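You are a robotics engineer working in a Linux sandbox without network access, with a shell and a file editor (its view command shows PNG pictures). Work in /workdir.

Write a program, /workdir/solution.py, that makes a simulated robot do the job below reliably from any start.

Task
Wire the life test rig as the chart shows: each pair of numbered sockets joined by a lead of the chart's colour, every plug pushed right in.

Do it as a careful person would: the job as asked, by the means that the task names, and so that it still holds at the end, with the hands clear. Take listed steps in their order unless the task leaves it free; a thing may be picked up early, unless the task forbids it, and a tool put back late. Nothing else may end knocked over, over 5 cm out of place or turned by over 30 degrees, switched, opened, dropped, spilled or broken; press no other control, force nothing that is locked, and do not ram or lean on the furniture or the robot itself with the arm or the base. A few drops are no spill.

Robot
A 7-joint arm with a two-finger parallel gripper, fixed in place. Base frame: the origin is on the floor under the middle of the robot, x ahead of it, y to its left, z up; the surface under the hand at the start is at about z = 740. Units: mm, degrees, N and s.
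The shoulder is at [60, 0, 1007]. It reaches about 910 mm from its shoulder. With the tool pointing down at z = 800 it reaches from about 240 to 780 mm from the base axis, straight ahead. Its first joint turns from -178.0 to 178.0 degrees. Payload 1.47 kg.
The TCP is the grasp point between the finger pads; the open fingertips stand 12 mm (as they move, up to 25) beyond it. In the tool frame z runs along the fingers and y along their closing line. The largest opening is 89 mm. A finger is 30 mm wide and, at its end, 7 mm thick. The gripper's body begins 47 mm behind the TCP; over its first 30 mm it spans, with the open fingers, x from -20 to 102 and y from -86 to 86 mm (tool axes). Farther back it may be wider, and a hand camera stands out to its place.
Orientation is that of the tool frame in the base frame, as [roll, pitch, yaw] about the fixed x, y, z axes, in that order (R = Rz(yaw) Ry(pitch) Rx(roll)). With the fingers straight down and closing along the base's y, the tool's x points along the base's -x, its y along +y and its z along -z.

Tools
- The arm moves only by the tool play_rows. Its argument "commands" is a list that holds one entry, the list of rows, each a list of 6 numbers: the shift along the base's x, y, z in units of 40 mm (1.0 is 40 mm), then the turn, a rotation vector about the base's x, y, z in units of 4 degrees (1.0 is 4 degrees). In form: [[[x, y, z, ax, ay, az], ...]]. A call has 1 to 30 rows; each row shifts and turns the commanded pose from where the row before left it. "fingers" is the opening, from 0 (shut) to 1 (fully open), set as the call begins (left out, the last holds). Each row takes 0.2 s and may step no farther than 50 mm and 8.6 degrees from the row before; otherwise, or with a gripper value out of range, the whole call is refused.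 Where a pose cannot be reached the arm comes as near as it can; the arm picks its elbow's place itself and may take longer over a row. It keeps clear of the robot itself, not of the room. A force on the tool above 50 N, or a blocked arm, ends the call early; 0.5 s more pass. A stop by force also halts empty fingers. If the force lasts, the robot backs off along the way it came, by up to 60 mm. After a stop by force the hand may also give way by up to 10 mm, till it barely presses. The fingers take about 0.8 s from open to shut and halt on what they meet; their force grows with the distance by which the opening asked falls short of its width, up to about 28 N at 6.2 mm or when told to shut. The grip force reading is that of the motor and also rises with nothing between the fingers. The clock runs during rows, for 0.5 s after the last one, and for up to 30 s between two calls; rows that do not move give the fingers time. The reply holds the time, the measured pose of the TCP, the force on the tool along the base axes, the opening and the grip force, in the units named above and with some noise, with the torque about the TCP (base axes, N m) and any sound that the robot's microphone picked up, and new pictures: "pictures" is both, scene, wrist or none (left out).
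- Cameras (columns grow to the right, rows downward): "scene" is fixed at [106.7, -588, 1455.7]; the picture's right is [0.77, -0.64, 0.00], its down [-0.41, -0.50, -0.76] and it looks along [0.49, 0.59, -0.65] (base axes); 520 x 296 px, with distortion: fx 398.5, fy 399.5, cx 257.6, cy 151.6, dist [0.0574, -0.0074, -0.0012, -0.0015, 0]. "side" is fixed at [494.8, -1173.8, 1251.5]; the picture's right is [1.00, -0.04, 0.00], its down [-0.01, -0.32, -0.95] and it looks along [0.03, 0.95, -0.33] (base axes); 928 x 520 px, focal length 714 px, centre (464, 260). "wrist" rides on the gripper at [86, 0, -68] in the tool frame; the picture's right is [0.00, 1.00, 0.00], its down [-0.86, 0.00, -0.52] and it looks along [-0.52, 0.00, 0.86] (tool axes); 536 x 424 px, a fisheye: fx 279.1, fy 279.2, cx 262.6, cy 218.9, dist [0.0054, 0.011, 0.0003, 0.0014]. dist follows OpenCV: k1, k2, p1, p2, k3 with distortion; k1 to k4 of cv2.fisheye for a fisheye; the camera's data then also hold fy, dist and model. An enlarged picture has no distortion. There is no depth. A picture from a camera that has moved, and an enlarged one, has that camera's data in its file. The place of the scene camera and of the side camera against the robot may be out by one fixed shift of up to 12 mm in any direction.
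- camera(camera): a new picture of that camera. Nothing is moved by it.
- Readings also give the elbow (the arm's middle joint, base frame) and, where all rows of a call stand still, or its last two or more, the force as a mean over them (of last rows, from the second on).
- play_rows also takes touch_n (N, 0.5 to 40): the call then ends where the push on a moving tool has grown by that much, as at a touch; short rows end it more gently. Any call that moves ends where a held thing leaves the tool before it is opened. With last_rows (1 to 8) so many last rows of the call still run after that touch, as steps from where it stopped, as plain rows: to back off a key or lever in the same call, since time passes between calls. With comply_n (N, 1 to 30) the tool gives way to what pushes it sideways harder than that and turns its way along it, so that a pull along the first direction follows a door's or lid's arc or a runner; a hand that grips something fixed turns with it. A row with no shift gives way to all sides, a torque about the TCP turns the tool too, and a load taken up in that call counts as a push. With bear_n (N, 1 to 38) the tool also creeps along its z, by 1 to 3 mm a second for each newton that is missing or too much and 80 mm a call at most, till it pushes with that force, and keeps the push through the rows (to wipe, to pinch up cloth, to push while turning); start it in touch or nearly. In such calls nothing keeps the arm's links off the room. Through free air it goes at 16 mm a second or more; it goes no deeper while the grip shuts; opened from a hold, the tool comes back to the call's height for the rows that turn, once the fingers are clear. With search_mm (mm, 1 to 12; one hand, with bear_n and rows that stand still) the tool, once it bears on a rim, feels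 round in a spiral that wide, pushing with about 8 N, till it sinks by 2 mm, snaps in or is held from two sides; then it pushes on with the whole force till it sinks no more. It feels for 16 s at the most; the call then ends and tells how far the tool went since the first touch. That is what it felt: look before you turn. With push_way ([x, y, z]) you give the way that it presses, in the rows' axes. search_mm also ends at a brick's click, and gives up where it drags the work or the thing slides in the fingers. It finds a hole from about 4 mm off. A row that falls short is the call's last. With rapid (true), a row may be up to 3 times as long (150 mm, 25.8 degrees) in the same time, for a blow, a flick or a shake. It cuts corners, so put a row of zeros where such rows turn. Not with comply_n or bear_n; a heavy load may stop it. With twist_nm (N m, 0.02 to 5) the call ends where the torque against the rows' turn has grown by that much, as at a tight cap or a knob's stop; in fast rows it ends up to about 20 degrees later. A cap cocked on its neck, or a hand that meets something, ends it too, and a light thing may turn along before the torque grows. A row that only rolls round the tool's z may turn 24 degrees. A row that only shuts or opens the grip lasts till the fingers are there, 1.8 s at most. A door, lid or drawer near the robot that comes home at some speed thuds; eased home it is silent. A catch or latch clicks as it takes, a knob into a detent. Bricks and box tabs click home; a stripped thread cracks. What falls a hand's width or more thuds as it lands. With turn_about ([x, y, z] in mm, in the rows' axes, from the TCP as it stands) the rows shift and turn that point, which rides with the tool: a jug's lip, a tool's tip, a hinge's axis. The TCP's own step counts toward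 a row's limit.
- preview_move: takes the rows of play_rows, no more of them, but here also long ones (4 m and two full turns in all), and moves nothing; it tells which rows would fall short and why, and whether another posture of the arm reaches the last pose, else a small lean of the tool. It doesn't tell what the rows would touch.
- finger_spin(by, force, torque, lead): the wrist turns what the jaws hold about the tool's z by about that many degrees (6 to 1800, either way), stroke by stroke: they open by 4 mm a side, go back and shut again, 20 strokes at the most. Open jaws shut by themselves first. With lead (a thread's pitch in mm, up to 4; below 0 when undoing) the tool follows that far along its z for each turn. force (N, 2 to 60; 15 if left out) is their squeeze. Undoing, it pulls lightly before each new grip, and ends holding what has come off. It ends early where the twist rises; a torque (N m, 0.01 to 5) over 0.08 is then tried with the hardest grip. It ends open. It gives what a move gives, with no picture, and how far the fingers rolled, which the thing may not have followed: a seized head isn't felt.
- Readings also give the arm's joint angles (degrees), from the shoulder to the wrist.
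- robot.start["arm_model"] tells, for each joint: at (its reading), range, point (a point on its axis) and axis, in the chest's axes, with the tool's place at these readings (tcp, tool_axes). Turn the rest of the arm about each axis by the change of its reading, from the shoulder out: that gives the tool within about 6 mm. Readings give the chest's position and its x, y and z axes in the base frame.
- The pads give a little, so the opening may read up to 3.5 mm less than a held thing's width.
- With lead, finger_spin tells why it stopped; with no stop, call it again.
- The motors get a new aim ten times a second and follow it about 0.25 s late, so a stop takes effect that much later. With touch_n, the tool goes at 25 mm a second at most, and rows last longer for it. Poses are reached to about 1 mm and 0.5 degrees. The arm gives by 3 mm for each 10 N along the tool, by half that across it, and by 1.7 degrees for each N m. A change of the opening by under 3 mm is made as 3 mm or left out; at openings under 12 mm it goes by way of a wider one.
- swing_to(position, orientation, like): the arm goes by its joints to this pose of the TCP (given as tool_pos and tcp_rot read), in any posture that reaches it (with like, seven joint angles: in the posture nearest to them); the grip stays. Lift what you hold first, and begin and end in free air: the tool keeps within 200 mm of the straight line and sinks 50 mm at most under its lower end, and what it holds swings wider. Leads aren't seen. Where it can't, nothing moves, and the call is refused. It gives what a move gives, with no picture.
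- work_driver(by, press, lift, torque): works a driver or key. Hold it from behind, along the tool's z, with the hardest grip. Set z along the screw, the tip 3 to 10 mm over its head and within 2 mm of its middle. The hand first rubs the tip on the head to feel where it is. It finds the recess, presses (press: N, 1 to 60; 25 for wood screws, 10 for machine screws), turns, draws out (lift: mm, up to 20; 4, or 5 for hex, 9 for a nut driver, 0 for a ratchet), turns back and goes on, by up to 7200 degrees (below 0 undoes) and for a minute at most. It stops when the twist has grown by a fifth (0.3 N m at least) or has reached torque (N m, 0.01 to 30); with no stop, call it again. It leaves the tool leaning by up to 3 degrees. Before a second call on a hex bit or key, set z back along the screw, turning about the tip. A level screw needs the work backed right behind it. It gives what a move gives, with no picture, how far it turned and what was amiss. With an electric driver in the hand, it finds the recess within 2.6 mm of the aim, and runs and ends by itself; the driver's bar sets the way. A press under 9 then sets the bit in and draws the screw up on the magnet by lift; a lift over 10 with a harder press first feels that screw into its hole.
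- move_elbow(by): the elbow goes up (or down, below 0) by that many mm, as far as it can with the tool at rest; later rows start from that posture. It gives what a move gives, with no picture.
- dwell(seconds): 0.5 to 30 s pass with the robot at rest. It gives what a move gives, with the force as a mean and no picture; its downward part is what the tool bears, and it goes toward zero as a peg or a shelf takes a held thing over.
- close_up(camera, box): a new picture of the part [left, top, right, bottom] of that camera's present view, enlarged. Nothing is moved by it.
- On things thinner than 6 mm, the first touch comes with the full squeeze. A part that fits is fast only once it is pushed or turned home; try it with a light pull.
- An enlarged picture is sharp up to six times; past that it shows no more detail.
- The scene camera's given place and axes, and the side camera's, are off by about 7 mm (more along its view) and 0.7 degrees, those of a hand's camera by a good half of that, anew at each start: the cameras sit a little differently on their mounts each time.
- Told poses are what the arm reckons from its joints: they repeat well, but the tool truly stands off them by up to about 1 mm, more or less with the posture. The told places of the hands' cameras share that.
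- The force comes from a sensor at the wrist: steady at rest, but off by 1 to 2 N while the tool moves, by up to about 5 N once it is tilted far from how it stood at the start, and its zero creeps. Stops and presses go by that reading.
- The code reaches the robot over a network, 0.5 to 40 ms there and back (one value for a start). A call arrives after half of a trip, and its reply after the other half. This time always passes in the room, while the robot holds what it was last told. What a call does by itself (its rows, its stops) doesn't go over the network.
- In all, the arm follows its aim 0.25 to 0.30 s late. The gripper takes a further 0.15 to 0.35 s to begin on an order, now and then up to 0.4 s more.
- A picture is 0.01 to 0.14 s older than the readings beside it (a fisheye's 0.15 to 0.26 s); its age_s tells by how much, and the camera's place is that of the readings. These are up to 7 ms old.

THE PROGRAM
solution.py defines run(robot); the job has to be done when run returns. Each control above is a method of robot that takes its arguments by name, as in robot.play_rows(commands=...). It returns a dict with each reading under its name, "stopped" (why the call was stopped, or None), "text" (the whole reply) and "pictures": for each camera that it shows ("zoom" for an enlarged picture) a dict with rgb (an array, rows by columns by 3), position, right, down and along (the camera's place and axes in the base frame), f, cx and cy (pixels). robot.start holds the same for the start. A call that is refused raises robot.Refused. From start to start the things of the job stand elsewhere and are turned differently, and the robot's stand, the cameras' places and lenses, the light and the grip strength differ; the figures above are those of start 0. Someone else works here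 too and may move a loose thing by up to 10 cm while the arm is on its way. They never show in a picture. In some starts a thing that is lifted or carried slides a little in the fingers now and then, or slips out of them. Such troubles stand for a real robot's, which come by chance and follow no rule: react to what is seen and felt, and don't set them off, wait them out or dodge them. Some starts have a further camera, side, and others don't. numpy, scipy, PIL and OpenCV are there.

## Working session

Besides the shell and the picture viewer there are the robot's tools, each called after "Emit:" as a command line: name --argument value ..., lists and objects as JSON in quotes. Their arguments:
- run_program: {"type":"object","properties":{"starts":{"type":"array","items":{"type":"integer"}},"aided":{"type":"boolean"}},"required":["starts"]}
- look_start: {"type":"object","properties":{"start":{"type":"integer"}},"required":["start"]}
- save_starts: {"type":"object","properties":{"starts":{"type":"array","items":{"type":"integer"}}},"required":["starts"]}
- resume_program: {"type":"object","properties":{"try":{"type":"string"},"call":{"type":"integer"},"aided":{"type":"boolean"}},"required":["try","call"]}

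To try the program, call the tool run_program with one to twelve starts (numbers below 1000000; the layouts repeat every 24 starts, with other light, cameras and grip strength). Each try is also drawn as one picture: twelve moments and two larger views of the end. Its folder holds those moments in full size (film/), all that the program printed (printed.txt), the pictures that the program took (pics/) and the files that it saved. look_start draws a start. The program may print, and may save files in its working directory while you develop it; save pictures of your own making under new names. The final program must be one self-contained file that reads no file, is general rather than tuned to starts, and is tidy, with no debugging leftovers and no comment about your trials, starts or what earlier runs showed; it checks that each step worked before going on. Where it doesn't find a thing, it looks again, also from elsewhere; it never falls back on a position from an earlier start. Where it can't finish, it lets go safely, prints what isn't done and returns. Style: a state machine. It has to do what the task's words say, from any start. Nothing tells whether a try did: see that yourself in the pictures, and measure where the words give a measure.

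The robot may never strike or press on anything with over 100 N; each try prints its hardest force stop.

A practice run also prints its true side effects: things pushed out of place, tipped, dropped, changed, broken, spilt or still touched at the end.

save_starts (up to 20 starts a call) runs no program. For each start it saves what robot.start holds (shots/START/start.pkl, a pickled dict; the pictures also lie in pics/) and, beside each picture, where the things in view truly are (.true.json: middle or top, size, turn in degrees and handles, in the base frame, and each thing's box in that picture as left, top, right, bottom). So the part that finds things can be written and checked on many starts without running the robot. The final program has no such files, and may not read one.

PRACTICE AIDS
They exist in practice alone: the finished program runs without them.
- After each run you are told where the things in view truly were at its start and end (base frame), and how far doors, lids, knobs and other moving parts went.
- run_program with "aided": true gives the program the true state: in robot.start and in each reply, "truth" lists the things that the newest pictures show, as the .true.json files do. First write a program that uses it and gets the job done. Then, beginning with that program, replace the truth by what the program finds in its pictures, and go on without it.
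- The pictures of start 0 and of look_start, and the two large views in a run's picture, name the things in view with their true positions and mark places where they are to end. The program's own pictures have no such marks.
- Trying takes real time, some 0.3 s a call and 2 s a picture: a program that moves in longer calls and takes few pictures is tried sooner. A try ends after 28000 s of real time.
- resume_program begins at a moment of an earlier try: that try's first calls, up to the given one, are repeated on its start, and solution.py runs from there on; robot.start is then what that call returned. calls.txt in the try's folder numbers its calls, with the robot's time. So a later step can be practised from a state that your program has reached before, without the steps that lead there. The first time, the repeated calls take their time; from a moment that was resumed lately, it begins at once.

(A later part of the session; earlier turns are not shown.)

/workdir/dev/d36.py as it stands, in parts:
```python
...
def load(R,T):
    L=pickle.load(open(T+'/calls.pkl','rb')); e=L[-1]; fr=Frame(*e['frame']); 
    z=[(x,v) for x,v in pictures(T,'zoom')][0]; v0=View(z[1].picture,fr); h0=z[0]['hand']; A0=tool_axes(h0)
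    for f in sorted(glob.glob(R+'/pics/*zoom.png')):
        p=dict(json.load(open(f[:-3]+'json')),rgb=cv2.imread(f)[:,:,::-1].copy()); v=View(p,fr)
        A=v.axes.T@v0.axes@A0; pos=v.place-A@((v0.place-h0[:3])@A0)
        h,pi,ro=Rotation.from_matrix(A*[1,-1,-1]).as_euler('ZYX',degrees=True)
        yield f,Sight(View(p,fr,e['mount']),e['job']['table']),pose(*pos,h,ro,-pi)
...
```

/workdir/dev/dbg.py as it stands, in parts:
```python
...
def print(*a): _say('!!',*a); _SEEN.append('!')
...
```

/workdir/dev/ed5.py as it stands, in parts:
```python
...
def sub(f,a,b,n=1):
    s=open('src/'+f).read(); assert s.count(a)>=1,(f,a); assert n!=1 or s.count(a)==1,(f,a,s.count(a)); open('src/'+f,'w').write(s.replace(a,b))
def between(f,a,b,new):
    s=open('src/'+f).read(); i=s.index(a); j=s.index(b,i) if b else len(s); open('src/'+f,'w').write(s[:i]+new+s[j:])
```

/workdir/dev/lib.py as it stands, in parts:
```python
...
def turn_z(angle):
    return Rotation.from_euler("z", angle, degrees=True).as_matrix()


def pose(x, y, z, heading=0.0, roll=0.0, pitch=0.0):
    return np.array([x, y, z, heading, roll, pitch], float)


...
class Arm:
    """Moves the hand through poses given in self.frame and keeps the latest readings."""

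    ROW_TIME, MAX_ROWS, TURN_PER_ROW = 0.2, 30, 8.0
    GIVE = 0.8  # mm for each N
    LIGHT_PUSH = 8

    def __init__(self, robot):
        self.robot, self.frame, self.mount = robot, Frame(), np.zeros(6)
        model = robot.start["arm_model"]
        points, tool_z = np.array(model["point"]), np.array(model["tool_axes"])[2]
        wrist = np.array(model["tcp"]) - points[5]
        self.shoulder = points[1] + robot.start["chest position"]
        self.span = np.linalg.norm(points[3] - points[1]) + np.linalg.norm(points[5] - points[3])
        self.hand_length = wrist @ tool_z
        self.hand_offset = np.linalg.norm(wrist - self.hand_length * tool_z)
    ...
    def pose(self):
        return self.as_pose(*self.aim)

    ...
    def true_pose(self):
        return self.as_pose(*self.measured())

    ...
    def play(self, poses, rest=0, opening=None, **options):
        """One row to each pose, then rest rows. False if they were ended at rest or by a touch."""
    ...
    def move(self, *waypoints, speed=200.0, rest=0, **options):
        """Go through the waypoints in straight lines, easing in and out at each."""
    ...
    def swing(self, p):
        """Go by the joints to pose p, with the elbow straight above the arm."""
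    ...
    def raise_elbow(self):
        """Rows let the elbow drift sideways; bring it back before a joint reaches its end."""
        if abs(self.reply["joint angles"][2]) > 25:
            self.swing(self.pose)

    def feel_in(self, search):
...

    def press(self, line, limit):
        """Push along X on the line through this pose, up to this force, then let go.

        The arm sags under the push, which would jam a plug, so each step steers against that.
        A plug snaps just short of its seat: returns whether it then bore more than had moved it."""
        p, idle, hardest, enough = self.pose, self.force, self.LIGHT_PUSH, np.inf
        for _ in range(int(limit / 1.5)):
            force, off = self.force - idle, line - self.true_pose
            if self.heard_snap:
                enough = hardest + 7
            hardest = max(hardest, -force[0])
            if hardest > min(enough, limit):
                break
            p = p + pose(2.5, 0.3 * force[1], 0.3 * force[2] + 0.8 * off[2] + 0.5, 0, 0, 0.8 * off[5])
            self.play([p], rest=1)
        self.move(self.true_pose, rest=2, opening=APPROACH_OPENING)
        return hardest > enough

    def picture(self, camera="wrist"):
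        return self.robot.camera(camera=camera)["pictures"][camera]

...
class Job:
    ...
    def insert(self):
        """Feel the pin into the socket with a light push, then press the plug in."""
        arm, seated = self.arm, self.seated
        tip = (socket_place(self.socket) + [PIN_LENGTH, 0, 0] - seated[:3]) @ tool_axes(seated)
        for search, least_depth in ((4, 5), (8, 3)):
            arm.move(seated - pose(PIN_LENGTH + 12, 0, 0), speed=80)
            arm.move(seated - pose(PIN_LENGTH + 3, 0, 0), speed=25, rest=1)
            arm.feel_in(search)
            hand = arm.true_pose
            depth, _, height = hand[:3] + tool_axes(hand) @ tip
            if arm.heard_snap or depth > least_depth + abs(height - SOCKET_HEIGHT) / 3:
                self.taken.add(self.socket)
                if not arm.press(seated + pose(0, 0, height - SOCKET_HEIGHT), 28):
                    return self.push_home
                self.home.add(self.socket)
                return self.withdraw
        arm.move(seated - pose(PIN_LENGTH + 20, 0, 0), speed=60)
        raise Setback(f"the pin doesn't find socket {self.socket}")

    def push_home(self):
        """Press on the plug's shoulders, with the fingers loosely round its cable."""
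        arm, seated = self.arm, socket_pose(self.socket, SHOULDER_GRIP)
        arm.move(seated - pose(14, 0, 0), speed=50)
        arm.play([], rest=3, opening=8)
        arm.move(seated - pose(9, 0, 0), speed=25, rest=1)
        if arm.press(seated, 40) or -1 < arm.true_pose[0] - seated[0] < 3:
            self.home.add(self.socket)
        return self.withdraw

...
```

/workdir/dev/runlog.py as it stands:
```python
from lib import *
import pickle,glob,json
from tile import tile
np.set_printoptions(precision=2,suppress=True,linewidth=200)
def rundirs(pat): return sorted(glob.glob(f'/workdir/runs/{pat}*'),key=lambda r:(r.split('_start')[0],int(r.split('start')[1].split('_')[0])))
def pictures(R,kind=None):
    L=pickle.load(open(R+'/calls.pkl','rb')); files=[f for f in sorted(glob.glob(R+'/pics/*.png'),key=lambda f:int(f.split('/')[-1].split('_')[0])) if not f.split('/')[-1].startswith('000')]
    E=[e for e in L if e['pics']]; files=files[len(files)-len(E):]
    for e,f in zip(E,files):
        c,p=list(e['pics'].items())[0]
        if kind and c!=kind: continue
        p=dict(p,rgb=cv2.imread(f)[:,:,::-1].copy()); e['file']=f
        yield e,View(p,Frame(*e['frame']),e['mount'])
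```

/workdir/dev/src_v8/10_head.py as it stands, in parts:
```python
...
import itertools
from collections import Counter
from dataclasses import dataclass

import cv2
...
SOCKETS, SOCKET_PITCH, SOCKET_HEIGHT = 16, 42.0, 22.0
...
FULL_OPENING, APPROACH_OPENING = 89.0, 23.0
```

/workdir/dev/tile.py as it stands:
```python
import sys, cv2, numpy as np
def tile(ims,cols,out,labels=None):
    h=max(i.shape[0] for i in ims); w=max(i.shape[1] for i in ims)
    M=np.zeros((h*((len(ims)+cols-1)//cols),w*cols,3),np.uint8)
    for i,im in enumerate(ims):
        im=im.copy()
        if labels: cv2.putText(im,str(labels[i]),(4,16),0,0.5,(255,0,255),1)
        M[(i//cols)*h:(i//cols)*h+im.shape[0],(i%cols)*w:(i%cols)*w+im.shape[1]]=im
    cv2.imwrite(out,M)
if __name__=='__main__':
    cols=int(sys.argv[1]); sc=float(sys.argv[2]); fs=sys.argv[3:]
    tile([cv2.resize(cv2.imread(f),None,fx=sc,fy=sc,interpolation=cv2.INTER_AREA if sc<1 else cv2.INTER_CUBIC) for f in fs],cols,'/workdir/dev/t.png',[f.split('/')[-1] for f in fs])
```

```bash
cd /workdir/dev && cat > d50.py <<'E'
from runlog import *
import sys
np.set_printoptions(precision=1,suppress=True,linewidth=200)
for a in sys.argv[1:]:
    r,lo,hi=a.split(':'); L=pickle.load(open(rundirs(r)[0]+'/calls.pkl','rb'))
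    for e in L:
        if int(lo)<=e['n']<=int(hi) and not e['pics']:
            y=e['reply']; F=np.array(y['ft_force'])@turn_z(e['frame'][1])
            print(e['n'],e['state'][:8],len(e['kw'].get('commands',[[]])[0]),e['hand'],'F',F,'w',y['width'],y.get('heard'),(y['stopped'] or '')[:50])
    print()
E
python d50.py 041_start7017:324:332 041_start7017:423:431 041_start7017:480:489; ls /workdir/runs/041_start7017; grep -n "blocked" -B6 -A4 /workdir/runs/041_start7011/trace.txt | cut -c1-160
```

```text
324 insert 3 [-55.4 105.4  62.2   0.3  -0.    0.3] F [-0.5 -0.4 -0.5] w 12.7 None 
325 insert 4 [-49.6 105.6  41.   -0.2   0.    0.2] F [-0.2 -0.4 -0.6] w 12.7 None 
326 insert 4 [-40.8 105.   41.   -0.1   0.    0.2] F [-0.6  0.1 -1.4] w 12.7 snap stopped in row 4: it sank and bears again, or is h
327 insert 2 [-23.7 104.8  41.3   0.5   0.6  -1.5] F [-6.2 -1.   2.5] w 12.7 None 
328 insert 2 [-23.9 104.8  41.1   0.4   0.6  -0.9] F [-8.5 -0.2  1.1] w 12.7 None 
329 insert 2 [-24.  104.7  40.8   0.6   0.7  -0.4] F [-13.6  -0.5   2.6] w 12.7 None 
330 insert 2 [-23.9 104.7  40.9   0.6   0.6  -0.6] F [-16.5   0.3   2.2] w 12.7 None 
331 insert 4 [-23.6 104.8  40.9   0.8   0.3  -0.5] F [-0.1 -0.5 -0.4] w 22.9 None 
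332 withdraw 4 [-23.2 104.7  41.    0.7   0.4  -0.7] F [-0.1 -0.3 -0.6] w 22.9 None 

423 insert 3 [-55.5 189.1  60.9  -0.2  -0.1   0.1] F [-0.2 -0.  -1. ] w 13.3 None 
424 insert 4 [-48.8 189.8  39.9  -0.2  -0.1   0.1] F [-0.5  0.1 -1. ] w 13.3 None 
425 insert 4 [-39.9 189.9  40.   -0.2  -0.1   0.1] F [-0.8 -0.3 -1. ] w 13.3 snap stopped in row 4: it sank and bears again, or is h
426 insert 2 [-22.9 188.4  41.    0.5   0.6  -1. ] F [-5.7 -0.7  1.1] w 13.3 None 
427 insert 2 [-23.1 188.5  40.7   0.5   0.2  -0.4] F [-9.  -0.4  1.6] w 12.7 None 
428 insert 2 [-23.  188.5  40.8   0.7   0.2  -0.6] F [-12.5  -0.7   1.4] w 12.7 None 
429 insert 2 [-22.6 188.4  40.6   0.9  -0.   -0.2] F [-15.3  -0.2   1.5] w 12.7 None 
430 insert 2 [-21.9 188.6  40.7   0.9  -0.   -0.5] F [-18.   -0.4   1. ] w 12.7 None 
431 insert 4 [-21.9 188.6  40.7   0.8   0.1  -0.4] F [-0.   0.1 -1. ] w 22.9 None 

480 insert 3 [-56.3 147.7  61.   -0.2  -0.3   0.1] F [ 0.4 -0.5 -0.8] w 13.3 None 
481 insert 4 [-51.7 147.8  41.   -0.3  -0.2  -0. ] F [ 0.2 -0.1 -1. ] w 13.3 None 
482 insert 4 [-42.7 147.6  40.2  -0.3  -0.3  -0. ] F [-0.3 -0.1 -1.3] w 13.3 None stopped in row 4: it sank and bears again, or is h
483 insert 2 [-27.7 147.4  41.5  -0.1  -0.5  -1. ] F [-6.1 -1.1  1.3] w 13.3 None 
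484 insert 2 [-27.9 147.3  41.2  -0.   -0.5  -0.6] F [-9.5 -0.5  1.2] w 13.3 None 
485 insert 2 [-27.9 147.2  41.1   0.1  -0.6  -0.4] F [-8.9 -0.4 -1.2] w 13.3 None 
486 insert 2 [-25.5 147.3  40.8   0.4  -0.7   0.1] F [-10.   -0.   -1.2] w 13.3 snap 
487 insert 2 [-23.9 147.2  41.3   0.1  -0.5  -0.4] F [-13.    0.6  -0.4] w 13.3 None 
488 insert 2 [-23.4 147.2  41.1   0.3  -0.6  -0.1] F [-18.1  -0.7   0.7] w 13.3 None 
489 insert 4 [-23.4 147.2  41.2   0.3  -0.8  -0.2] F [ 0.3 -0.4 -1. ] w 22.9 None 

calls.pkl
calls.txt
film
film.png
pics
printed.txt
seats.png
solution.py
trace.txt
100-#353-355 t=676 grasp w=12.7 z=26.0 J [ 24   2 102]
101-#356-359 t=702 carry_lead 
102-#360-361 t=707 bring_plug 
103-   #364 in row 4: it sank and bears again, or is held from two sides;  | None [5.9, -0.2, 1.0] [-0.5, 0.2, -0.4]
104-   #373  | snap  [-24.9, -0.5, -1.0]
105-#362-375 t=726 insert 9 at [-2.1 -0.2 -1.   0.1  1.2 -0. ] Fmax -30 J [ 30 -31 -12]
106:   #396 in row 2: the arm was blocked (hand on something outside); the | None  [-1.9, -0.2, 1.8]
107-#376-396 t=748 push_home 9 at [-0.   0.5  0.7 -0.2  0.  -0.7] Fmax -37
108:!! push_home: stopped in row 2: the arm was blocked (hand on something outside); the commanded pose is now the measured one
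109-#397-398 t=752 recover 
110-#399-405 t=762 survey gaps 8:0.0 9:0.0 10:-0.5 11:0.0 12:0.0 13:0.0 14:0.0 15:0.0 16:0.0
111-#406-408 t=766 inspect_plug gaps 9:0.0
112-#409-414 t=774 survey gaps 3:0.5 7:0.5 8:0.5 9:0.5 10:0.5 11:1.0 12:0.5 13:0.5 14:0.5 15:0.5 16:0.0
```

```bash
cd /workdir/dev && cat runlog.py | head -30; cat > d51.py <<'E'
from runlog import *
import sys,glob
np.set_printoptions(precision=1,suppress=True,linewidth=200)
for d in sorted(glob.glob('/workdir/runs/0[34]*')+glob.glob('/workdir/runs/029*')):
    try: L=pickle.load(open(d+'/calls.pkl','rb'))
    except Exception: continue
    seq=[]
    for e in L+[None]:
        if e is not None and e['state']=='push_home': seq.append(e); continue
        if seq:
            R=turn_z(seq[0]['frame'][1]); x=seq[2]['hand'][0] if len(seq)>2 else 0; out=[]
            for s in seq[3:]:
                if 'fingers' in s['kw']: break
                x+=(np.array(s['kw']['commands'][0])[:,:3].sum(0)*40@R)[0]
                out.append((x-s['hand'][0],-(np.array(s['reply']['ft_force'])@R)[0],s['reply'].get('heard'),bool(s['reply']['stopped'])))
            print(d[-13:],seq[0]['job']['socket'],' '.join(f"{l:.0f}/{f:.0f}{'S' if h else ''}{'B' if b else ''}" for l,f,h,b in out[-7:]))
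            seq=[]
E
python d51.py
```

```text
from lib import *
import pickle,glob,json
from tile import tile
np.set_printoptions(precision=2,suppress=True,linewidth=200)
def rundirs(pat): return sorted(glob.glob(f'/workdir/runs/{pat}*'),key=lambda r:(r.split('_start')[0],int(r.split('start')[1].split('_')[0])))
def pictures(R,kind=None):
    L=pickle.load(open(R+'/calls.pkl','rb')); files=[f for f in sorted(glob.glob(R+'/pics/*.png'),key=lambda f:int(f.split('/')[-1].split('_')[0])) if not f.split('/')[-1].startswith('000')]
    E=[e for e in L if e['pics']]; files=files[len(files)-len(E):]
    for e,f in zip(E,files):
        c,p=list(e['pics'].items())[0]
        if kind and c!=kind: continue
        p=dict(p,rgb=cv2.imread(f)[:,:,::-1].copy()); e['file']=f
        yield e,View(p,Frame(*e['frame']),e['mount'])
029_start5022 15 1/12 3/16 6/18 8/23 10/24 12/30 14/26S
029_start5023 11 -2/3 -2/6 1/9 3/15 5/18 8/20 10/17S
029_start5023 3 8/22 10/24 13/29 15/33 18/36 20/39 23/41
029_start5025 15 0/8 2/11 5/15 6/18 8/21 11/24 12/21S
029_start5025 5 -2/-1 -3/3 -0/8 2/12 4/17 7/21 9/18S
029_start5030 16 -2/0 -2/-0 -2/4 -0/8 2/10 5/12 6/13S
029_start5030 5 -2/6 0/8 2/13 5/17 7/20 10/24 12/21S
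029_start5033 8 -2/7 1/13 3/14 5/19 8/22 10/27 13/22S
029_start5034 16 1/12 3/15 6/18 8/22 10/26 12/29 14/1SB
029_start5034 4 -3/1 -2/7 0/9 3/15 5/17 8/22 10/18S
039_start6060 13 -3/3 -1/6 0/8 1/10 3/12 5/13 6/14S
039_start6060 11 1/11 3/15 6/17 8/21 10/24 12/28 15/24S
039_start6060 5 -3/2 -2/6 0/10 3/13 5/17 7/21 9/19S
041_start7011 9 16/33 18/36 21/35 23/37 26/37 28/37 31/2B
041_start7015 16 9/21 11/25 14/28 16/32 19/37 21/40 24/43
041_start7015 10 16/33 19/36 21/38 24/38 26/39 28/39 31/3B
041_start7015 4 0/7 2/9 3/9 2/9S 3/14 5/17 8/20
041_start7021 16 5/17 7/21 10/23 12/21S 11/26 13/30 16/34
041_start7021 4 4/14 7/17 9/21 10/18S 9/23 12/26 14/29
041_start7024 15 7/21 10/23 12/28 15/32 17/35 20/39 22/42
041_start7027 16 9/22 11/24 14/29 16/33 18/37 21/40 23/42
041_start7027 15 6/18 8/22 11/26 13/28 16/34 18/35 21/40
041_start7031 16 13/26 16/30 18/33 21/36 23/40 26/40 28/42
041_start7031 5 -1/10 2/15 4/19 7/14S 5/19 7/25 10/28
```

```bash
cd /workdir/dev && cat > e46.py <<'E'
from ed5 import *
between('60_arm','    def press(self, line, limit):','    def picture(self','''    def press(self, line, limit, needed=np.inf):
        """Push along X on the line through this pose, up to the limit, then let go.

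        The arm sags under the push, which would jam a plug, so each step steers against that.
        A plug snaps just short of its seat, and then needs a firmer push than had moved it.
        Returns the push that it still needs: 0 once it is seated, infinite before the snap."""
        p, idle, hardest = self.pose, self.force, self.LIGHT_PUSH
        for _ in range(int(limit / 1.5)):
            force, off = self.force - idle, line - self.true_pose
            if self.heard_snap:
                needed = max(hardest + 7, self.FIRM_PUSH)
            hardest = max(hardest, -force[0])
            if hardest > min(needed, limit) or p[0] - self.true_pose[0] > self.MAX_LAG:
                break
            p = p + pose(2.5, 0.3 * force[1], 0.3 * force[2] + 0.8 * off[2] + 0.5, 0, 0, 0.8 * off[5])
            self.play([p], rest=1)
        self.move(self.true_pose, rest=2, opening=APPROACH_OPENING)
        return 0 if hardest > needed else needed

''')
sub('60_arm','''    GIVE = 0.8  # mm for each N
    LIGHT_PUSH = 8
''','''    GIVE = 0.8     # mm for each N
    MAX_LAG = 25   # mm behind its aim, where the arm pushes no harder
    LIGHT_PUSH, FIRM_PUSH = 8, 23
''')
sub('60_arm','''            self.swing(self.pose)
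''','''            with suppress(self.robot.Refused):
                self.swing(self.pose)
''')
sub('70_job','''                if not arm.press(seated + pose(0, 0, height - SOCKET_HEIGHT), 28):
                    return self.push_home
''','''                self.push_needed = arm.press(seated + pose(0, 0, height - SOCKET_HEIGHT), 28)
                if self.push_needed:
                    return self.push_home
''')
sub('70_job','if arm.press(seated, 40) or -1','if not arm.press(seated, 40, self.push_needed) or -1')
sub('70_job','''opening=APPROACH_OPENING)
            return self.push_home
''','''opening=APPROACH_OPENING)
            self.push_needed = np.inf
            return self.push_home
''')
sub('10_head','from collections import Counter\n','from collections import Counter\nfrom contextlib import suppress\n')
E
cat ed5.py; python e46.py; head -30 src/10_head.py; diff -r src src_v8 | head -80; cat build.sh
```

```text
import re
def sub(f,a,b,n=1):
    s=open('src/'+f).read(); assert s.count(a)>=1,(f,a); assert n!=1 or s.count(a)==1,(f,a,s.count(a)); open('src/'+f,'w').write(s.replace(a,b))
def between(f,a,b,new):
    s=open('src/'+f).read(); i=s.index(a); j=s.index(b,i) if b else len(s); open('src/'+f,'w').write(s[:i]+new+s[j:])
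"""Wire the life test rig as its chart shows.

Units are mm, degrees and N. Once the rig is found, everything is reckoned in the rig's
frame: the origin is on the table under the middle of the socket panel, X points into the
panel, Y to the left and Z up. A pose is [X, Y, Z, heading, roll, pitch]; the heading is the
way the camera side of the hand faces, which is also the way a held plug points.
"""

import itertools
from collections import Counter
from dataclasses import dataclass

import cv2
import numpy as np
from scipy.optimize import least_squares
from scipy.spatial.transform import Rotation

TABLE_Z = 740.0
RIG_LENGTH, RIG_DEPTH, RIG_HEIGHT, RIG_PARTS_HEIGHT = 700.0, 70.0, 52.0, 76.0
SOCKETS, SOCKET_PITCH, SOCKET_HEIGHT = 16, 42.0, 22.0
CHART_SLOPE = 60.0
PLUG_WIDTH, PLUG_LENGTH, PIN_LENGTH, CABLE_WIDTH = 13.0, 30.0, 16.0, 3.6
LEAD_LENGTH = 320.0
LEAD_COLOURS = {"red": (3.16, 1, 1.07), "yellow": (1.1, 1, 0.25),  # red, green and blue,
                "green": (0.37, 1, 0.7), "blue": (0.54, 1, 2.23)}  # against the table's
COLOURS = tuple(LEAD_COLOURS)
CAMERA_IN_TOOL = np.array([86.0, 0.0, -68.0])
FULL_OPENING, APPROACH_OPENING = 89.0, 23.0


#!/bin/bash
cd /workdir/dev; cat src/[0-9]*.py > lib.py; cat lib.py "$@" > ../solution.py; python3 -m py_compile ../solution.py && wc -l ../solution.pyTraceback (most recent call last):
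  File "/workdir/dev/e46.py", line 2, in <module>
    between('60_arm','    def press(self, line, limit):','    def picture(self','''    def press(self, line, limit, needed=np.inf):
    ~~~~~~~^^^^^^^^^^^^^^^^^^^^^^^^^^^^^^^^^^^^^^^^^^^^^^^^^^^^^^^^^^^^^^^^^^^^^^^^^^^^^^^^^^^^^^^^^^^^^^^^^^^^^^^^^^^^^^^^^^^^^^^^
            """Push along X on the line through this pose, up to the limit, then let go.
            ^^^^^^^^^^^^^^^^^^^^^^^^^^^^^^^^^^^^^^^^^^^^^^^^^^^^^^^^^^^^^^^^^^^^^^^^^^^^
    ...<16 lines>...
    
    
    ''')
    ^^^^
  File "/workdir/dev/ed5.py", line 5, in between
    s=open('src/'+f).read(); i=s.index(a); j=s.index(b,i) if b else len(s); open('src/'+f,'w').write(s[:i]+new+s[j:])
      ~~~~^^^^^^^^^^
FileNotFoundError: [Errno 2] No such file or directory: 'src/60_arm'
```

```bash
cd /workdir/dev && sed -i "s/'60_arm'/'60_arm.py'/; s/'70_job'/'70_job.py'/; s/'10_head'/'10_head.py'/" e46.py && python e46.py && diff -r src_v8 src; ./build.sh dbg.py
```

```text
diff -r src_v8/10_head.py src/10_head.py
10a11
> from contextlib import suppress
diff -r src_v8/60_arm.py src/60_arm.py
11,12c11,13
<     GIVE = 0.8  # mm for each N
<     LIGHT_PUSH = 8
---
>     GIVE = 0.8     # mm for each N
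>     MAX_LAG = 25   # mm behind its aim, where the arm pushes no harder
>     LIGHT_PUSH, FIRM_PUSH = 8, 23
139c140,141
<             self.swing(self.pose)
---
>             with suppress(self.robot.Refused):
>                 self.swing(self.pose)
148,149c150,151
<     def press(self, line, limit):
<         """Push along X on the line through this pose, up to this force, then let go.
---
>     def press(self, line, limit, needed=np.inf):
>         """Push along X on the line through this pose, up to the limit, then let go.
152,153c154,156
<         A plug snaps just short of its seat: returns whether it then bore more than had moved it."""
<         p, idle, hardest, enough = self.pose, self.force, self.LIGHT_PUSH, np.inf
---
>         A plug snaps just short of its seat, and then needs a firmer push than had moved it.
>         Returns the push that it still needs: 0 once it is seated, infinite before the snap."""
>         p, idle, hardest = self.pose, self.force, self.LIGHT_PUSH
157c160
<                 enough = hardest + 7
---
>                 needed = max(hardest + 7, self.FIRM_PUSH)
159c162
<             if hardest > min(enough, limit):
---
>             if hardest > min(needed, limit) or p[0] - self.true_pose[0] > self.MAX_LAG:
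164c167
<         return hardest > enough
---
>         return 0 if hardest > needed else needed
diff -r src_v8/70_job.py src/70_job.py
376c376,377
<                 if not arm.press(seated + pose(0, 0, height - SOCKET_HEIGHT), 28):
---
>                 self.push_needed = arm.press(seated + pose(0, 0, height - SOCKET_HEIGHT), 28)
>                 if self.push_needed:
389c390
<         if arm.press(seated, 40) or -1 < arm.true_pose[0] - seated[0] < 3:
---
>         if not arm.press(seated, 40, self.push_needed) or -1 < arm.true_pose[0] - seated[0] < 3:
410a412
>             self.push_needed = np.inf
1360 ../solution.py
```

Emit:
run_program --starts '[8000,8001,8002,8003,8004,8005,8006,8007,8008,8009,8010,8011]'

```text
start 8000: the program ran to its end; ended at 1087 s after 573 calls; force stops 0; side effects: none; picture: runs/042_start8000/film.png
truly, at the start (base frame, mm): red test lead middle [729.0, 359.0, 743.0]; red plug middle [653.0, 295.0, 746.0], turned 145.0 degrees; red plug middle [687.0, 263.0, 746.0], turned 146.0 degrees; red test lead middle [670.0, -196.0, 743.0]; red plug middle [698.0, -97.0, 746.0], turned -29.0 degrees; red plug middle [738.0, -120.0, 746.0], turned -29.0 degrees; red test lead middle [590.0, -357.0, 743.0]; red plug middle [592.0, -255.0, 746.0], turned -14.0 degrees; red plug middle [636.0, -266.0, 746.0], turned -14.0 degrees; yellow test lead middle [762.0, 365.0, 744.0]; yellow plug middle [731.0, 268.0, 747.0], turned 176.0 degrees; yellow plug middle [777.0, 264.0, 746.0], turned 176.0 degrees; yellow test lead middle [605.0, -201.0, 744.0]; yellow plug middle [593.0, -105.0, 746.0], turned -2.0 degrees; yellow plug middle [639.0, -107.0, 746.0], turned -2.0 degrees; yellow test lead middle [812.0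, -323.0, 743.0]
truly, at the end (base frame, mm): red test lead middle [426.0, 196.0, 748.0]; red plug middle [503.0, 266.0, 762.0], turned -94.0 degrees; red plug middle [490.0, 98.0, 762.0], turned -94.0 degrees; red test lead middle [388.0, 1.0, 749.0]; red plug middle [487.0, 57.0, 762.0], turned -94.0 degrees; red plug middle [477.0, -69.0, 762.0], turned -94.0 degrees; red test lead middle [375.0, -167.0, 750.0]; red plug middle [474.0, -111.0, 762.0], turned -94.0 degrees; red plug middle [464.0, -237.0, 762.0], turned -94.0 degrees; yellow test lead middle [368.0, -230.0, 748.0]; yellow plug middle [461.0, -278.0, 762.0], turned -94.0 degrees; yellow plug middle [467.0, -195.0, 762.0], turned -94.0 degrees; yellow test lead middle [383.0, -80.0, 750.0]; yellow plug middle [480.0, -27.0, 762.0], turned -94.0 degrees; yellow plug middle [470.0, -153.0, 762.0], turned -95.0 degrees; yellow test lead middle [438.0, 91.0, 752.0]
home 16 {'push_home': 2} real 1435 s

start 8001: the program ran to its end; ended at 1034 s after 546 calls; force stops 0; side effects: none; picture: runs/042_start8001/film.png
truly, at the start (base frame, mm): red test lead middle [624.0, 382.0, 743.0]; red plug middle [612.0, 281.0, 746.0], turned -174.0 degrees; red plug middle [658.0, 286.0, 746.0], turned -174.0 degrees; red test lead middle [714.0, -181.0, 743.0]; red plug middle [690.0, -81.0, 746.0], turned 0.0 degrees; red plug middle [736.0, -81.0, 746.0], turned 0.0 degrees; red test lead middle [568.0, -351.0, 743.0]; red plug middle [586.0, -251.0, 746.0], turned -24.0 degrees; red plug middle [628.0, -269.0, 746.0], turned -24.0 degrees; yellow test lead middle [697.0, 341.0, 743.0]; yellow plug middle [720.0, 241.0, 746.0], turned -154.0 degrees; yellow plug middle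 [761.0, 261.0, 746.0], turned -154.0 degrees; yellow test lead middle [591.0, -179.0, 743.0]; yellow plug middle [575.0, -78.0, 746.0], turned -4.0 degrees; yellow plug middle [621.0, -82.0, 746.0], turned -4.0 degrees; yellow test lead middle [743.0, -405.0, 743.0]
truly, at the end (base frame, mm): red test lead middle [408.0, 165.0, 751.0]; red plug middle [490.0, 231.0, 762.0], turned -95.0 degrees; red plug middle [475.0, 64.0, 762.0], turned -95.0 degrees; red test lead middle [371.0, -32.0, 749.0]; red plug middle [471.0, 22.0, 762.0], turned -95.0 degrees; red plug middle [459.0, -103.0, 762.0], turned -95.0 degrees; red test lead middle [356.0, -199.0, 750.0]; red plug middle [455.0, -145.0, 762.0], turned -95.0 degrees; red plug middle [443.0, -270.0, 762.0], turned -95.0 degrees; yellow test lead middle [347.0, -261.0, 749.0]; yellow plug middle [439.0, -312.0, 762.0], turned -95.0 degrees; yellow plug middle [447.0, -229.0, 762.0], turned -95.0 degrees; yellow test lead middle [363.0, -117.0, 749.0]; yellow plug middle [463.0, -61.0, 762.0], turned -95.0 degrees; yellow plug middle [451.0, -187.0, 762.0], turned -95.0 degrees; yellow test lead middle [379.0, 51.0, 749.0]
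home 16 {} real 1361 s

start 8002: the program ran to its end; ended at 1028 s after 537 calls; force stops 0; side effects: none; picture: runs/042_start8002/film.png
truly, at the start (base frame, mm): red test lead middle [562.0, 462.0, 743.0]; red plug middle [588.0, 361.0, 746.0], turned -145.0 degrees; red plug middle [626.0, 387.0, 746.0], turned -145.0 degrees; red test lead middle [746.0, -30.0, 743.0]; red plug middle [705.0, 64.0, 746.0], turned 11.0 degrees; red plug middle [750.0, 72.0, 746.0], turned 11.0 degrees; red test lead middle [681.0, -238.0, 743.0]; red plug middle [626.0, -157.0, 746.0], turned 31.0 degrees; red plug middle [667.0, -134.0, 746.0], turned 28.0 degrees; yellow test lead middle [725.0, 474.0, 743.0]; yellow plug middle [726.0, 372.0, 746.0], turned -166.0 degrees; yellow plug middle [771.0, 382.0, 746.0], turned -166.0 degrees; yellow test lead middle [609.0, -97.0, 743.0]; yellow plug middle [607.0, 4.0, 746.0], turned -12.0 degrees; yellow plug middle [653.0, -3.0, 746.0], turned -11.0 degrees; yellow test lead middle [739.0, -306.0, 743.0]
truly, at the end (base frame, mm): red test lead middle [402.0, 241.0, 750.0]; red plug middle [471.0, 317.0, 762.0], turned -87.0 degrees; red plug middle [480.0, 149.0, 762.0], turned -87.0 degrees; red test lead middle [392.0, 38.0, 750.0]; red plug middle [482.0, 107.0, 762.0], turned -87.0 degrees; red plug middle [489.0, -19.0, 762.0], turned -87.0 degrees; red test lead middle [401.0, -124.0, 750.0]; red plug middle [491.0, -61.0, 762.0], turned -87.0 degrees; red plug middle [498.0, -187.0, 762.0], turned -87.0 degrees; yellow test lead middle [388.0, 119.0, 749.0]; yellow plug middle [485.0, 65.0, 762.0], turned -87.0 degrees; yellow plug middle [478.0, 191.0, 762.0], turned -87.0 degrees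; yellow test lead middle [397.0, -46.0, 750.0]; yellow plug middle [487.0, 23.0, 762.0], turned -87.0 degrees; yellow plug middle [494.0, -103.0, 762.0], turned -87.0 degrees; yellow test lead middle [402.0, -189.0, 748.0]
home 16 {} real 1371 s

start 8003: the program ran to its end; ended at 1117 s after 590 calls; force stops 0; side effects: none; picture: runs/042_start8003/film.png
truly, at the start (base frame, mm): red test lead middle [704.0, -135.0, 743.0]; red plug middle [645.0, -221.0, 746.0], turned 165.0 degrees; red plug middle [690.0, -233.0, 746.0], turned 165.0 degrees; red test lead middle [407.0, -602.0, 743.0]; red plug middle [462.0, -515.0, 746.0], turned -45.0 degrees; red plug middle [494.0, -548.0, 746.0], turned -45.0 degrees; red test lead middle [200.0, -667.0, 743.0]; red plug middle [254.0, -580.0, 746.0], turned -44.0 degrees; red plug middle [286.0, -612.0, 746.0], turned -44.0 degrees; yellow test lead middle [804.0, -199.0, 743.0]; yellow plug middle [733.0, -273.0, 746.0], turned 149.0 degrees; yellow plug middle [773.0, -296.0, 746.0], turned 149.0 degrees; yellow test lead middle [304.0, -560.0, 743.0]; yellow plug middle [367.0, -487.0, 746.0], turned -73.0 degrees; yellow plug middle [380.0, -531.0, 746.0], turned -73.0 degrees; yellow test lead middle [290.0, -749.0, 743.0]
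truly, at the end (base frame, mm): red test lead middle [431.0, -149.0, 751.0]; red plug middle [534.0, -155.0, 762.0], turned -138.0 degrees; red plug middle [409.0, -268.0, 762.0], turned -138.0 degrees; red test lead middle [268.0, -268.0, 749.0]; red plug middle [378.0, -296.0, 762.0], turned -138.0 degrees; red plug middle [284.0, -380.0, 762.0], turned -138.0 degrees; red test lead middle [143.0, -381.0, 750.0]; red plug middle [253.0, -408.0, 762.0], turned -138.0 degrees; red plug middle [159.0, -492.0, 762.0], turned -138.0 degrees; yellow test lead middle [94.0, -421.0, 748.0]; yellow plug middle [128.0, -520.0, 762.0], turned -138.0 degrees; yellow plug middle [190.0, -464.0, 762.0], turned -138.0 degrees; yellow test lead middle [198.0, -343.0, 749.0]; yellow plug middle [315.0, -352.0, 762.0], turned -138.0 degrees; yellow plug middle [221.0, -436.0, 762.0], turned -138.0 degrees; yellow test lead middle [329.0, -212.0, 749.0]
home 16 {'push_home': 3} real 1471 s

start 8004: the program ran to its end; ended at 1048 s after 544 calls; force stops 0; side effects: none; picture: runs/042_start8004/film.png
truly, at the start (base frame, mm): red test lead middle [618.0, 439.0, 744.0]; red plug middle [562.0, 354.0, 746.0], turned 159.0 degrees; red plug middle [605.0, 338.0, 746.0], turned 160.0 degrees; red test lead middle [705.0, -126.0, 744.0]; red plug middle [692.0, -20.0, 746.0], turned -2.0 degrees; red plug middle [738.0, -35.0, 746.0], turned -2.0 degrees; red test lead middle [628.0, -253.0, 743.0]; red plug middle [595.0, -157.0, 746.0], turned 6.0 degrees; red plug middle [641.0, -152.0, 746.0], turned 6.0 degrees; yellow test lead middle [647.0, 462.0, 743.0]; yellow plug middle [644.0, 359.0, 747.0], turned -169.0 degrees; yellow plug middle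 [689.0, 368.0, 746.0], turned -169.0 degrees; yellow test lead middle [678.0, -136.0, 744.0]; yellow plug middle [613.0, -61.0, 746.0], turned 26.0 degrees; yellow plug middle [650.0, -36.0, 747.0], turned 27.0 degrees; yellow test lead middle [747.0, -298.0, 743.0]
truly, at the end (base frame, mm): red test lead middle [376.0, 213.0, 751.0]; red plug middle [439.0, 293.0, 762.0], turned -85.0 degrees; red plug middle [454.0, 125.0, 762.0], turned -85.0 degrees; red test lead middle [369.0, 12.0, 750.0]; red plug middle [457.0, 83.0, 762.0], turned -85.0 degrees; red plug middle [468.0, -42.0, 762.0], turned -85.0 degrees; red test lead middle [384.0, -154.0, 748.0]; red plug middle [472.0, -84.0, 762.0], turned -85.0 degrees; red plug middle [482.0, -210.0, 762.0], turned -85.0 degrees; yellow test lead middle [362.0, 93.0, 749.0]; yellow plug middle [461.0, 42.0, 762.0], turned -85.0 degrees; yellow plug middle [450.0, 167.0, 762.0], turned -85.0 degrees; yellow test lead middle [376.0, -72.0, 750.0]; yellow plug middle [464.0, 0.0, 762.0], turned -85.0 degrees; yellow plug middle [475.0, -126.0, 762.0], turned -85.0 degrees; yellow test lead middle [446.0, -193.0, 748.0]
home 16 {} real 1370 s

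start 8005: the program ran to its end; ended at 1058 s after 551 calls; force stops 0; side effects: none; picture: runs/042_start8005/film.png
truly, at the start (base frame, mm): red test lead middle [597.0, 453.0, 743.0]; red plug middle [603.0, 352.0, 746.0], turned -164.0 degrees; red plug middle [648.0, 364.0, 746.0], turned -164.0 degrees; red test lead middle [722.0, -78.0, 743.0]; red plug middle [714.0, 25.0, 746.0], turned -11.0 degrees; red plug middle [759.0, 16.0, 746.0], turned -11.0 degrees; red test lead middle [653.0, -281.0, 743.0]; red plug middle [629.0, -182.0, 746.0], turned 1.0 degrees; red plug middle [675.0, -182.0, 746.0], turned 1.0 degrees; yellow test lead middle [741.0, 417.0, 743.0]; yellow plug middle [698.0, 323.0, 746.0], turned 169.0 degrees; yellow plug middle [744.0, 314.0, 746.0], turned 169.0 degrees; yellow test lead middle [650.0, -134.0, 743.0]; yellow plug middle [645.0, -44.0, 746.0], turned -2.0 degrees; yellow plug middle [691.0, -46.0, 746.0], turned -2.0 degrees; yellow test lead middle [738.0, -315.0, 743.0]
truly, at the end (base frame, mm): red test lead middle [415.0, 212.0, 748.0]; red plug middle [491.0, 286.0, 762.0], turned -91.0 degrees; red plug middle [488.0, 118.0, 762.0], turned -91.0 degrees; red test lead middle [392.0, 12.0, 749.0]; red plug middle [487.0, 76.0, 762.0], turned -91.0 degrees; red plug middle [485.0, -50.0, 762.0], turned -91.0 degrees; red test lead middle [390.0, -155.0, 750.0]; red plug middle [485.0, -92.0, 762.0], turned -91.0 degrees; red plug middle [482.0, -218.0, 762.0], turned -91.0 degrees; yellow test lead middle [386.0, -218.0, 748.0]; yellow plug middle [482.0, -260.0, 762.0], turned -91.0 degrees; yellow plug middle [483.0, -176.0, 762.0], turned -91.0 degrees; yellow test lead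 middle [394.0, -65.0, 750.0]; yellow plug middle [486.0, -8.0, 762.0], turned -91.0 degrees; yellow plug middle [484.0, -134.0, 762.0], turned -91.0 degrees; yellow test lead middle [429.0, 111.0, 752.0]
home 16 {'push_home': 1} real 1388 s

start 8006: the program ran to its end; ended at 1053 s after 539 calls; force stops 0; side effects: none; picture: runs/042_start8006/film.png
truly, at the start (base frame, mm): red test lead middle [108.0, 750.0, 744.0]; red plug middle [186.0, 683.0, 747.0], turned -118.0 degrees; red plug middle [206.0, 724.0, 746.0], turned -120.0 degrees; red test lead middle [611.0, 435.0, 743.0]; red plug middle [517.0, 477.0, 746.0], turned 53.0 degrees; red plug middle [545.0, 514.0, 746.0], turned 53.0 degrees; red test lead middle [705.0, 250.0, 743.0]; red plug middle [604.0, 263.0, 746.0], turned 70.0 degrees; red plug middle [620.0, 306.0, 746.0], turned 70.0 degrees; yellow test lead middle [162.0, 705.0, 743.0]; yellow plug middle [218.0, 619.0, 746.0], turned -133.0 degrees; yellow plug middle [250.0, 652.0, 746.0], turned -134.0 degrees; yellow test lead middle [517.0, 390.0, 743.0]; yellow plug middle [421.0, 424.0, 746.0], turned 58.0 degrees; yellow plug middle [445.0, 463.0, 746.0], turned 58.0 degrees; yellow test lead middle [769.0, 301.0, 743.0]
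truly, at the end (base frame, mm): red test lead middle [140.0, 429.0, 748.0]; red plug middle [139.0, 539.0, 762.0], turned -45.0 degrees; red plug middle [259.0, 422.0, 762.0], turned -44.0 degrees; red test lead middle [269.0, 281.0, 748.0]; red plug middle [289.0, 392.0, 762.0], turned -44.0 degrees; red plug middle [379.0, 304.0, 762.0], turned -44.0 degrees; red test lead middle [389.0, 164.0, 749.0]; red plug middle [409.0, 275.0, 762.0], turned -44.0 degrees; red plug middle [499.0, 187.0, 762.0], turned -44.0 degrees; yellow test lead middle [206.0, 366.0, 756.0]; yellow plug middle [229.0, 451.0, 762.0], turned -44.0 degrees; yellow plug middle [319.0, 363.0, 762.0], turned -44.0 degrees; yellow test lead middle [431.0, 119.0, 749.0]; yellow plug middle [469.0, 216.0, 762.0], turned -45.0 degrees; yellow plug middle [529.0, 157.0, 762.0], turned -44.0 degrees; yellow test lead middle [355.0, 261.0, 751.0]
home 16 {} real 1421 s

start 8007: the program ran to its end; ended at 1053 s after 562 calls; force stops 0; side effects: none; picture: runs/042_start8007/film.png
truly, at the start (base frame, mm): red test lead middle [642.0, 330.0, 743.0]; red plug middle [613.0, 233.0, 746.0], turned 176.0 degrees; red plug middle [659.0, 230.0, 746.0], turned 176.0 degrees; red test lead middle [777.0, -69.0, 743.0]; red plug middle [744.0, 29.0, 746.0], turned 7.0 degrees; red plug middle [791.0, 32.0, 746.0], turned 4.0 degrees; red test lead middle [655.0, -296.0, 743.0]; red plug middle [661.0, -195.0, 746.0], turned -16.0 degrees; red plug middle [705.0, -207.0, 746.0], turned -16.0 degrees; yellow test lead middle [698.0, 473.0, 743.0]; yellow plug middle [699.0, 370.0, 746.0], turned -166.0 degrees; yellow plug middle [744.0, 382.0, 746.0], turned -166.0 degrees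; yellow test lead middle [744.0, -91.0, 744.0]; yellow plug middle [674.0, -27.0, 746.0], turned 30.0 degrees; yellow plug middle [705.0, 10.0, 746.0], turned 28.0 degrees; yellow test lead middle [706.0, -169.0, 743.0]
truly, at the end (base frame, mm): red test lead middle [463.0, 25.0, 751.0]; red plug middle [510.0, 81.0, 762.0], turned -84.0 degrees; red plug middle [521.0, -44.0, 762.0], turned -85.0 degrees; red test lead middle [411.0, 198.0, 750.0]; red plug middle [492.0, 291.0, 762.0], turned -85.0 degrees; red plug middle [507.0, 124.0, 762.0], turned -85.0 degrees; red test lead middle [437.0, -156.0, 750.0]; red plug middle [525.0, -86.0, 762.0], turned -85.0 degrees; red plug middle [536.0, -211.0, 762.0], turned -85.0 degrees; yellow test lead middle [416.0, 93.0, 748.0]; yellow plug middle [514.0, 40.0, 762.0], turned -85.0 degrees; yellow plug middle [503.0, 165.0, 762.0], turned -85.0 degrees; yellow test lead middle [440.0, -219.0, 748.0]; yellow plug middle [533.0, -169.0, 762.0], turned -85.0 degrees; yellow plug middle [540.0, -253.0, 762.0], turned -85.0 degrees; yellow test lead middle [435.0, -88.0, 749.0]
home 16 {'push_home': 2} real 1413 s

start 8008: the program ran to its end; ended at 1075 s after 552 calls; force stops 0; side effects: none; picture: runs/042_start8008/film.png
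truly, at the start (base frame, mm): red test lead middle [743.0, -261.0, 744.0]; red plug middle [666.0, -328.0, 747.0], turned 118.0 degrees; red test lead middle [412.0, -600.0, 743.0]; red plug middle [493.0, -539.0, 746.0], turned -66.0 degrees; red plug middle [512.0, -581.0, 746.0], turned -66.0 degrees; red test lead middle [230.0, -727.0, 744.0]; red plug middle [241.0, -640.0, 746.0], turned -30.0 degrees; red plug middle [298.0, -635.0, 747.0], turned -32.0 degrees; yellow test lead middle [758.0, -299.0, 743.0]; yellow plug middle [685.0, -372.0, 746.0], turned 148.0 degrees; yellow plug middle [725.0, -395.0, 746.0], turned 148.0 degrees; yellow test lead middle [352.0, -522.0, 743.0]; yellow plug middle [433.0, -460.0, 746.0], turned -65.0 degrees; yellow plug middle [452.0, -502.0, 746.0], turned -65.0 degrees; yellow test lead middle [253.0, -734.0, 743.0]; yellow plug middle [337.0, -672.0, 746.0], turned -65.0 degrees
truly, at the end (base frame, mm): red test lead middle [438.0, -194.0, 751.0]; red plug middle [551.0, -200.0, 762.0], turned -141.0 degrees; red plug middle [421.0, -307.0, 762.0], turned -140.0 degrees; red test lead middle [282.0, -301.0, 749.0]; red plug middle [389.0, -334.0, 762.0], turned -140.0 degrees; red plug middle [292.0, -414.0, 762.0], turned -141.0 degrees; red test lead middle [151.0, -410.0, 749.0]; red plug middle [260.0, -441.0, 762.0], turned -140.0 degrees; red plug middle [162.0, -521.0, 762.0], turned -141.0 degrees; yellow test lead middle [343.0, -250.0, 751.0]; yellow plug middle [357.0, -361.0, 762.0], turned -140.0 degrees; yellow plug middle [454.0, -281.0, 762.0], turned -140.0 degrees; yellow test lead middle [102.0, -446.0, 749.0]; yellow plug middle [195.0, -495.0, 762.0], turned -140.0 degrees; yellow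 plug middle [130.0, -548.0, 762.0], turned -140.0 degrees; yellow test lead middle [249.0, -383.0, 751.0]
home 16 {'push_home': 1} real 1419 s

start 8009: the program ran to its end; ended at 1051 s after 529 calls; force stops 0; side effects: none; picture: runs/042_start8009/film.png
truly, at the start (base frame, mm): red test lead middle [748.0, -139.0, 743.0]; red plug middle [665.0, -199.0, 746.0], turned 139.0 degrees; red plug middle [700.0, -229.0, 746.0], turned 139.0 degrees; red test lead middle [374.0, -611.0, 743.0]; red plug middle [454.0, -547.0, 746.0], turned -65.0 degrees; red plug middle [474.0, -589.0, 746.0], turned -65.0 degrees; red test lead middle [210.0, -634.0, 743.0]; red plug middle [275.0, -556.0, 746.0], turned -53.0 degrees; red plug middle [303.0, -593.0, 746.0], turned -53.0 degrees; yellow test lead middle [811.0, -239.0, 743.0]; yellow plug middle [714.0, -270.0, 746.0], turned 121.0 degrees; yellow plug middle [737.0, -310.0, 746.0], turned 121.0 degrees; yellow test lead middle [335.0, -555.0, 744.0]; yellow plug middle [395.0, -481.0, 746.0], turned -66.0 degrees; yellow plug middle [414.0, -523.0, 746.0], turned -66.0 degrees; yellow test lead middle [273.0, -749.0, 743.0]
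truly, at the end (base frame, mm): red test lead middle [436.0, -143.0, 749.0]; red plug middle [542.0, -146.0, 762.0], turned -137.0 degrees; red plug middle [420.0, -261.0, 762.0], turned -136.0 degrees; red test lead middle [278.0, -265.0, 749.0]; red plug middle [389.0, -290.0, 762.0], turned -137.0 degrees; red plug middle [298.0, -377.0, 762.0], turned -137.0 degrees; red test lead middle [157.0, -381.0, 750.0]; red plug middle [267.0, -405.0, 762.0], turned -137.0 degrees; red plug middle [176.0, -492.0, 762.0], turned -137.0 degrees; yellow test lead middle [109.0, -423.0, 748.0]; yellow plug middle [145.0, -521.0, 762.0], turned -137.0 degrees; yellow plug middle [206.0, -463.0, 762.0], turned -137.0 degrees; yellow test lead middle [213.0, -338.0, 749.0]; yellow plug middle [328.0, -348.0, 762.0], turned -137.0 degrees; yellow plug middle [237.0, -434.0, 762.0], turned -137.0 degrees; yellow test lead middle [374.0, -223.0, 752.0]
home 16 {} real 1406 s

start 8010: the program ran to its end; ended at 1067 s after 575 calls; force stops 0; side effects: none; picture: runs/042_start8010/film.png
truly, at the start (base frame, mm): red test lead middle [617.0, 434.0, 743.0]; red plug middle [605.0, 333.0, 746.0], turned -174.0 degrees; red plug middle [651.0, 338.0, 746.0], turned -174.0 degrees; red test lead middle [709.0, -86.0, 743.0]; red plug middle [682.0, 12.0, 746.0], turned 2.0 degrees; red plug middle [728.0, 14.0, 746.0], turned 2.0 degrees; red test lead middle [562.0, -318.0, 743.0]; red plug middle [571.0, -217.0, 746.0], turned -18.0 degrees; red plug middle [615.0, -231.0, 746.0], turned -18.0 degrees; yellow test lead middle [718.0, 396.0, 743.0]; yellow plug middle [683.0, 300.0, 746.0], turned 173.0 degrees; yellow plug middle [728.0, 295.0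, 746.0], turned 173.0 degrees; yellow test lead middle [606.0, -165.0, 743.0]; yellow plug middle [583.0, -66.0, 746.0], turned 0.0 degrees; yellow plug middle [629.0, -66.0, 746.0], turned 0.0 degrees; yellow test lead middle [704.0, -315.0, 743.0]
truly, at the end (base frame, mm): red test lead middle [398.0, 222.0, 751.0]; red plug middle [479.0, 290.0, 762.0], turned -95.0 degrees; red plug middle [465.0, 122.0, 762.0], turned -95.0 degrees; red test lead middle [362.0, 25.0, 749.0]; red plug middle [462.0, 80.0, 762.0], turned -95.0 degrees; red plug middle [451.0, -45.0, 762.0], turned -94.0 degrees; red test lead middle [349.0, -143.0, 750.0]; red plug middle [448.0, -87.0, 762.0], turned -95.0 degrees; red plug middle [438.0, -213.0, 762.0], turned -95.0 degrees; yellow test lead middle [341.0, -206.0, 748.0]; yellow plug middle [434.0, -254.0, 762.0], turned -95.0 degrees; yellow plug middle [441.0, -171.0, 762.0], turned -95.0 degrees; yellow test lead middle [356.0, -60.0, 750.0]; yellow plug middle [455.0, -3.0, 762.0], turned -95.0 degrees; yellow plug middle [444.0, -129.0, 762.0], turned -95.0 degrees; yellow test lead middle [369.0, 108.0, 749.0]
home 16 {'push_home': 2} real 1416 s

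start 8011: the program ran to its end; ended at 1021 s after 547 calls; force stops 0; side effects: none; picture: runs/042_start8011/film.png
truly, at the start (base frame, mm): red test lead middle [588.0, 467.0, 743.0]; red plug middle [573.0, 366.0, 746.0], turned -175.0 degrees; red plug middle [619.0, 370.0, 746.0], turned -175.0 degrees; red test lead middle [696.0, -173.0, 743.0]; red plug middle [667.0, -75.0, 747.0], turned 4.0 degrees; red plug middle [713.0, -72.0, 746.0], turned 3.0 degrees; red test lead middle [609.0, -259.0, 743.0]; red plug middle [598.0, -158.0, 746.0], turned -7.0 degrees; red plug middle [644.0, -163.0, 746.0], turned -7.0 degrees; yellow test lead middle [654.0, 413.0, 743.0]; yellow plug middle [664.0, 311.0, 746.0], turned -161.0 degrees; yellow plug middle [708.0, 326.0, 746.0], turned -161.0 degrees; yellow test lead middle [621.0, -118.0, 743.0]; yellow plug middle [582.0, -45.0, 746.0], turned 22.0 degrees; yellow plug middle [625.0, -28.0, 746.0], turned 22.0 degrees; yellow test lead middle [711.0, -270.0, 743.0]
truly, at the end (base frame, mm): red test lead middle [367.0, 217.0, 749.0]; red plug middle [441.0, 299.0, 762.0], turned -87.0 degrees; red plug middle [449.0, 131.0, 762.0], turned -87.0 degrees; red test lead middle [360.0, 20.0, 750.0]; red plug middle [451.0, 89.0, 762.0], turned -87.0 degrees; red plug middle [458.0, -36.0, 762.0], turned -87.0 degrees; red test lead middle [369.0, -147.0, 750.0]; red plug middle [460.0, -78.0, 762.0], turned -87.0 degrees; red plug middle [466.0, -204.0, 762.0], turned -87.0 degrees; yellow test lead middle [369.0, -209.0, 749.0]; yellow plug middle [468.0, -246.0, 762.0], turned -87.0 degrees; yellow plug middle [464.0, -162.0, 762.0], turned -87.0 degrees; yellow test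 lead middle [366.0, 115.0, 750.0]; yellow plug middle [447.0, 173.0, 762.0], turned -87.0 degrees; yellow plug middle [453.0, 47.0, 762.0], turned -87.0 degrees; yellow test lead middle [364.0, -62.0, 750.0]
home 16 {} real 1350 s
```

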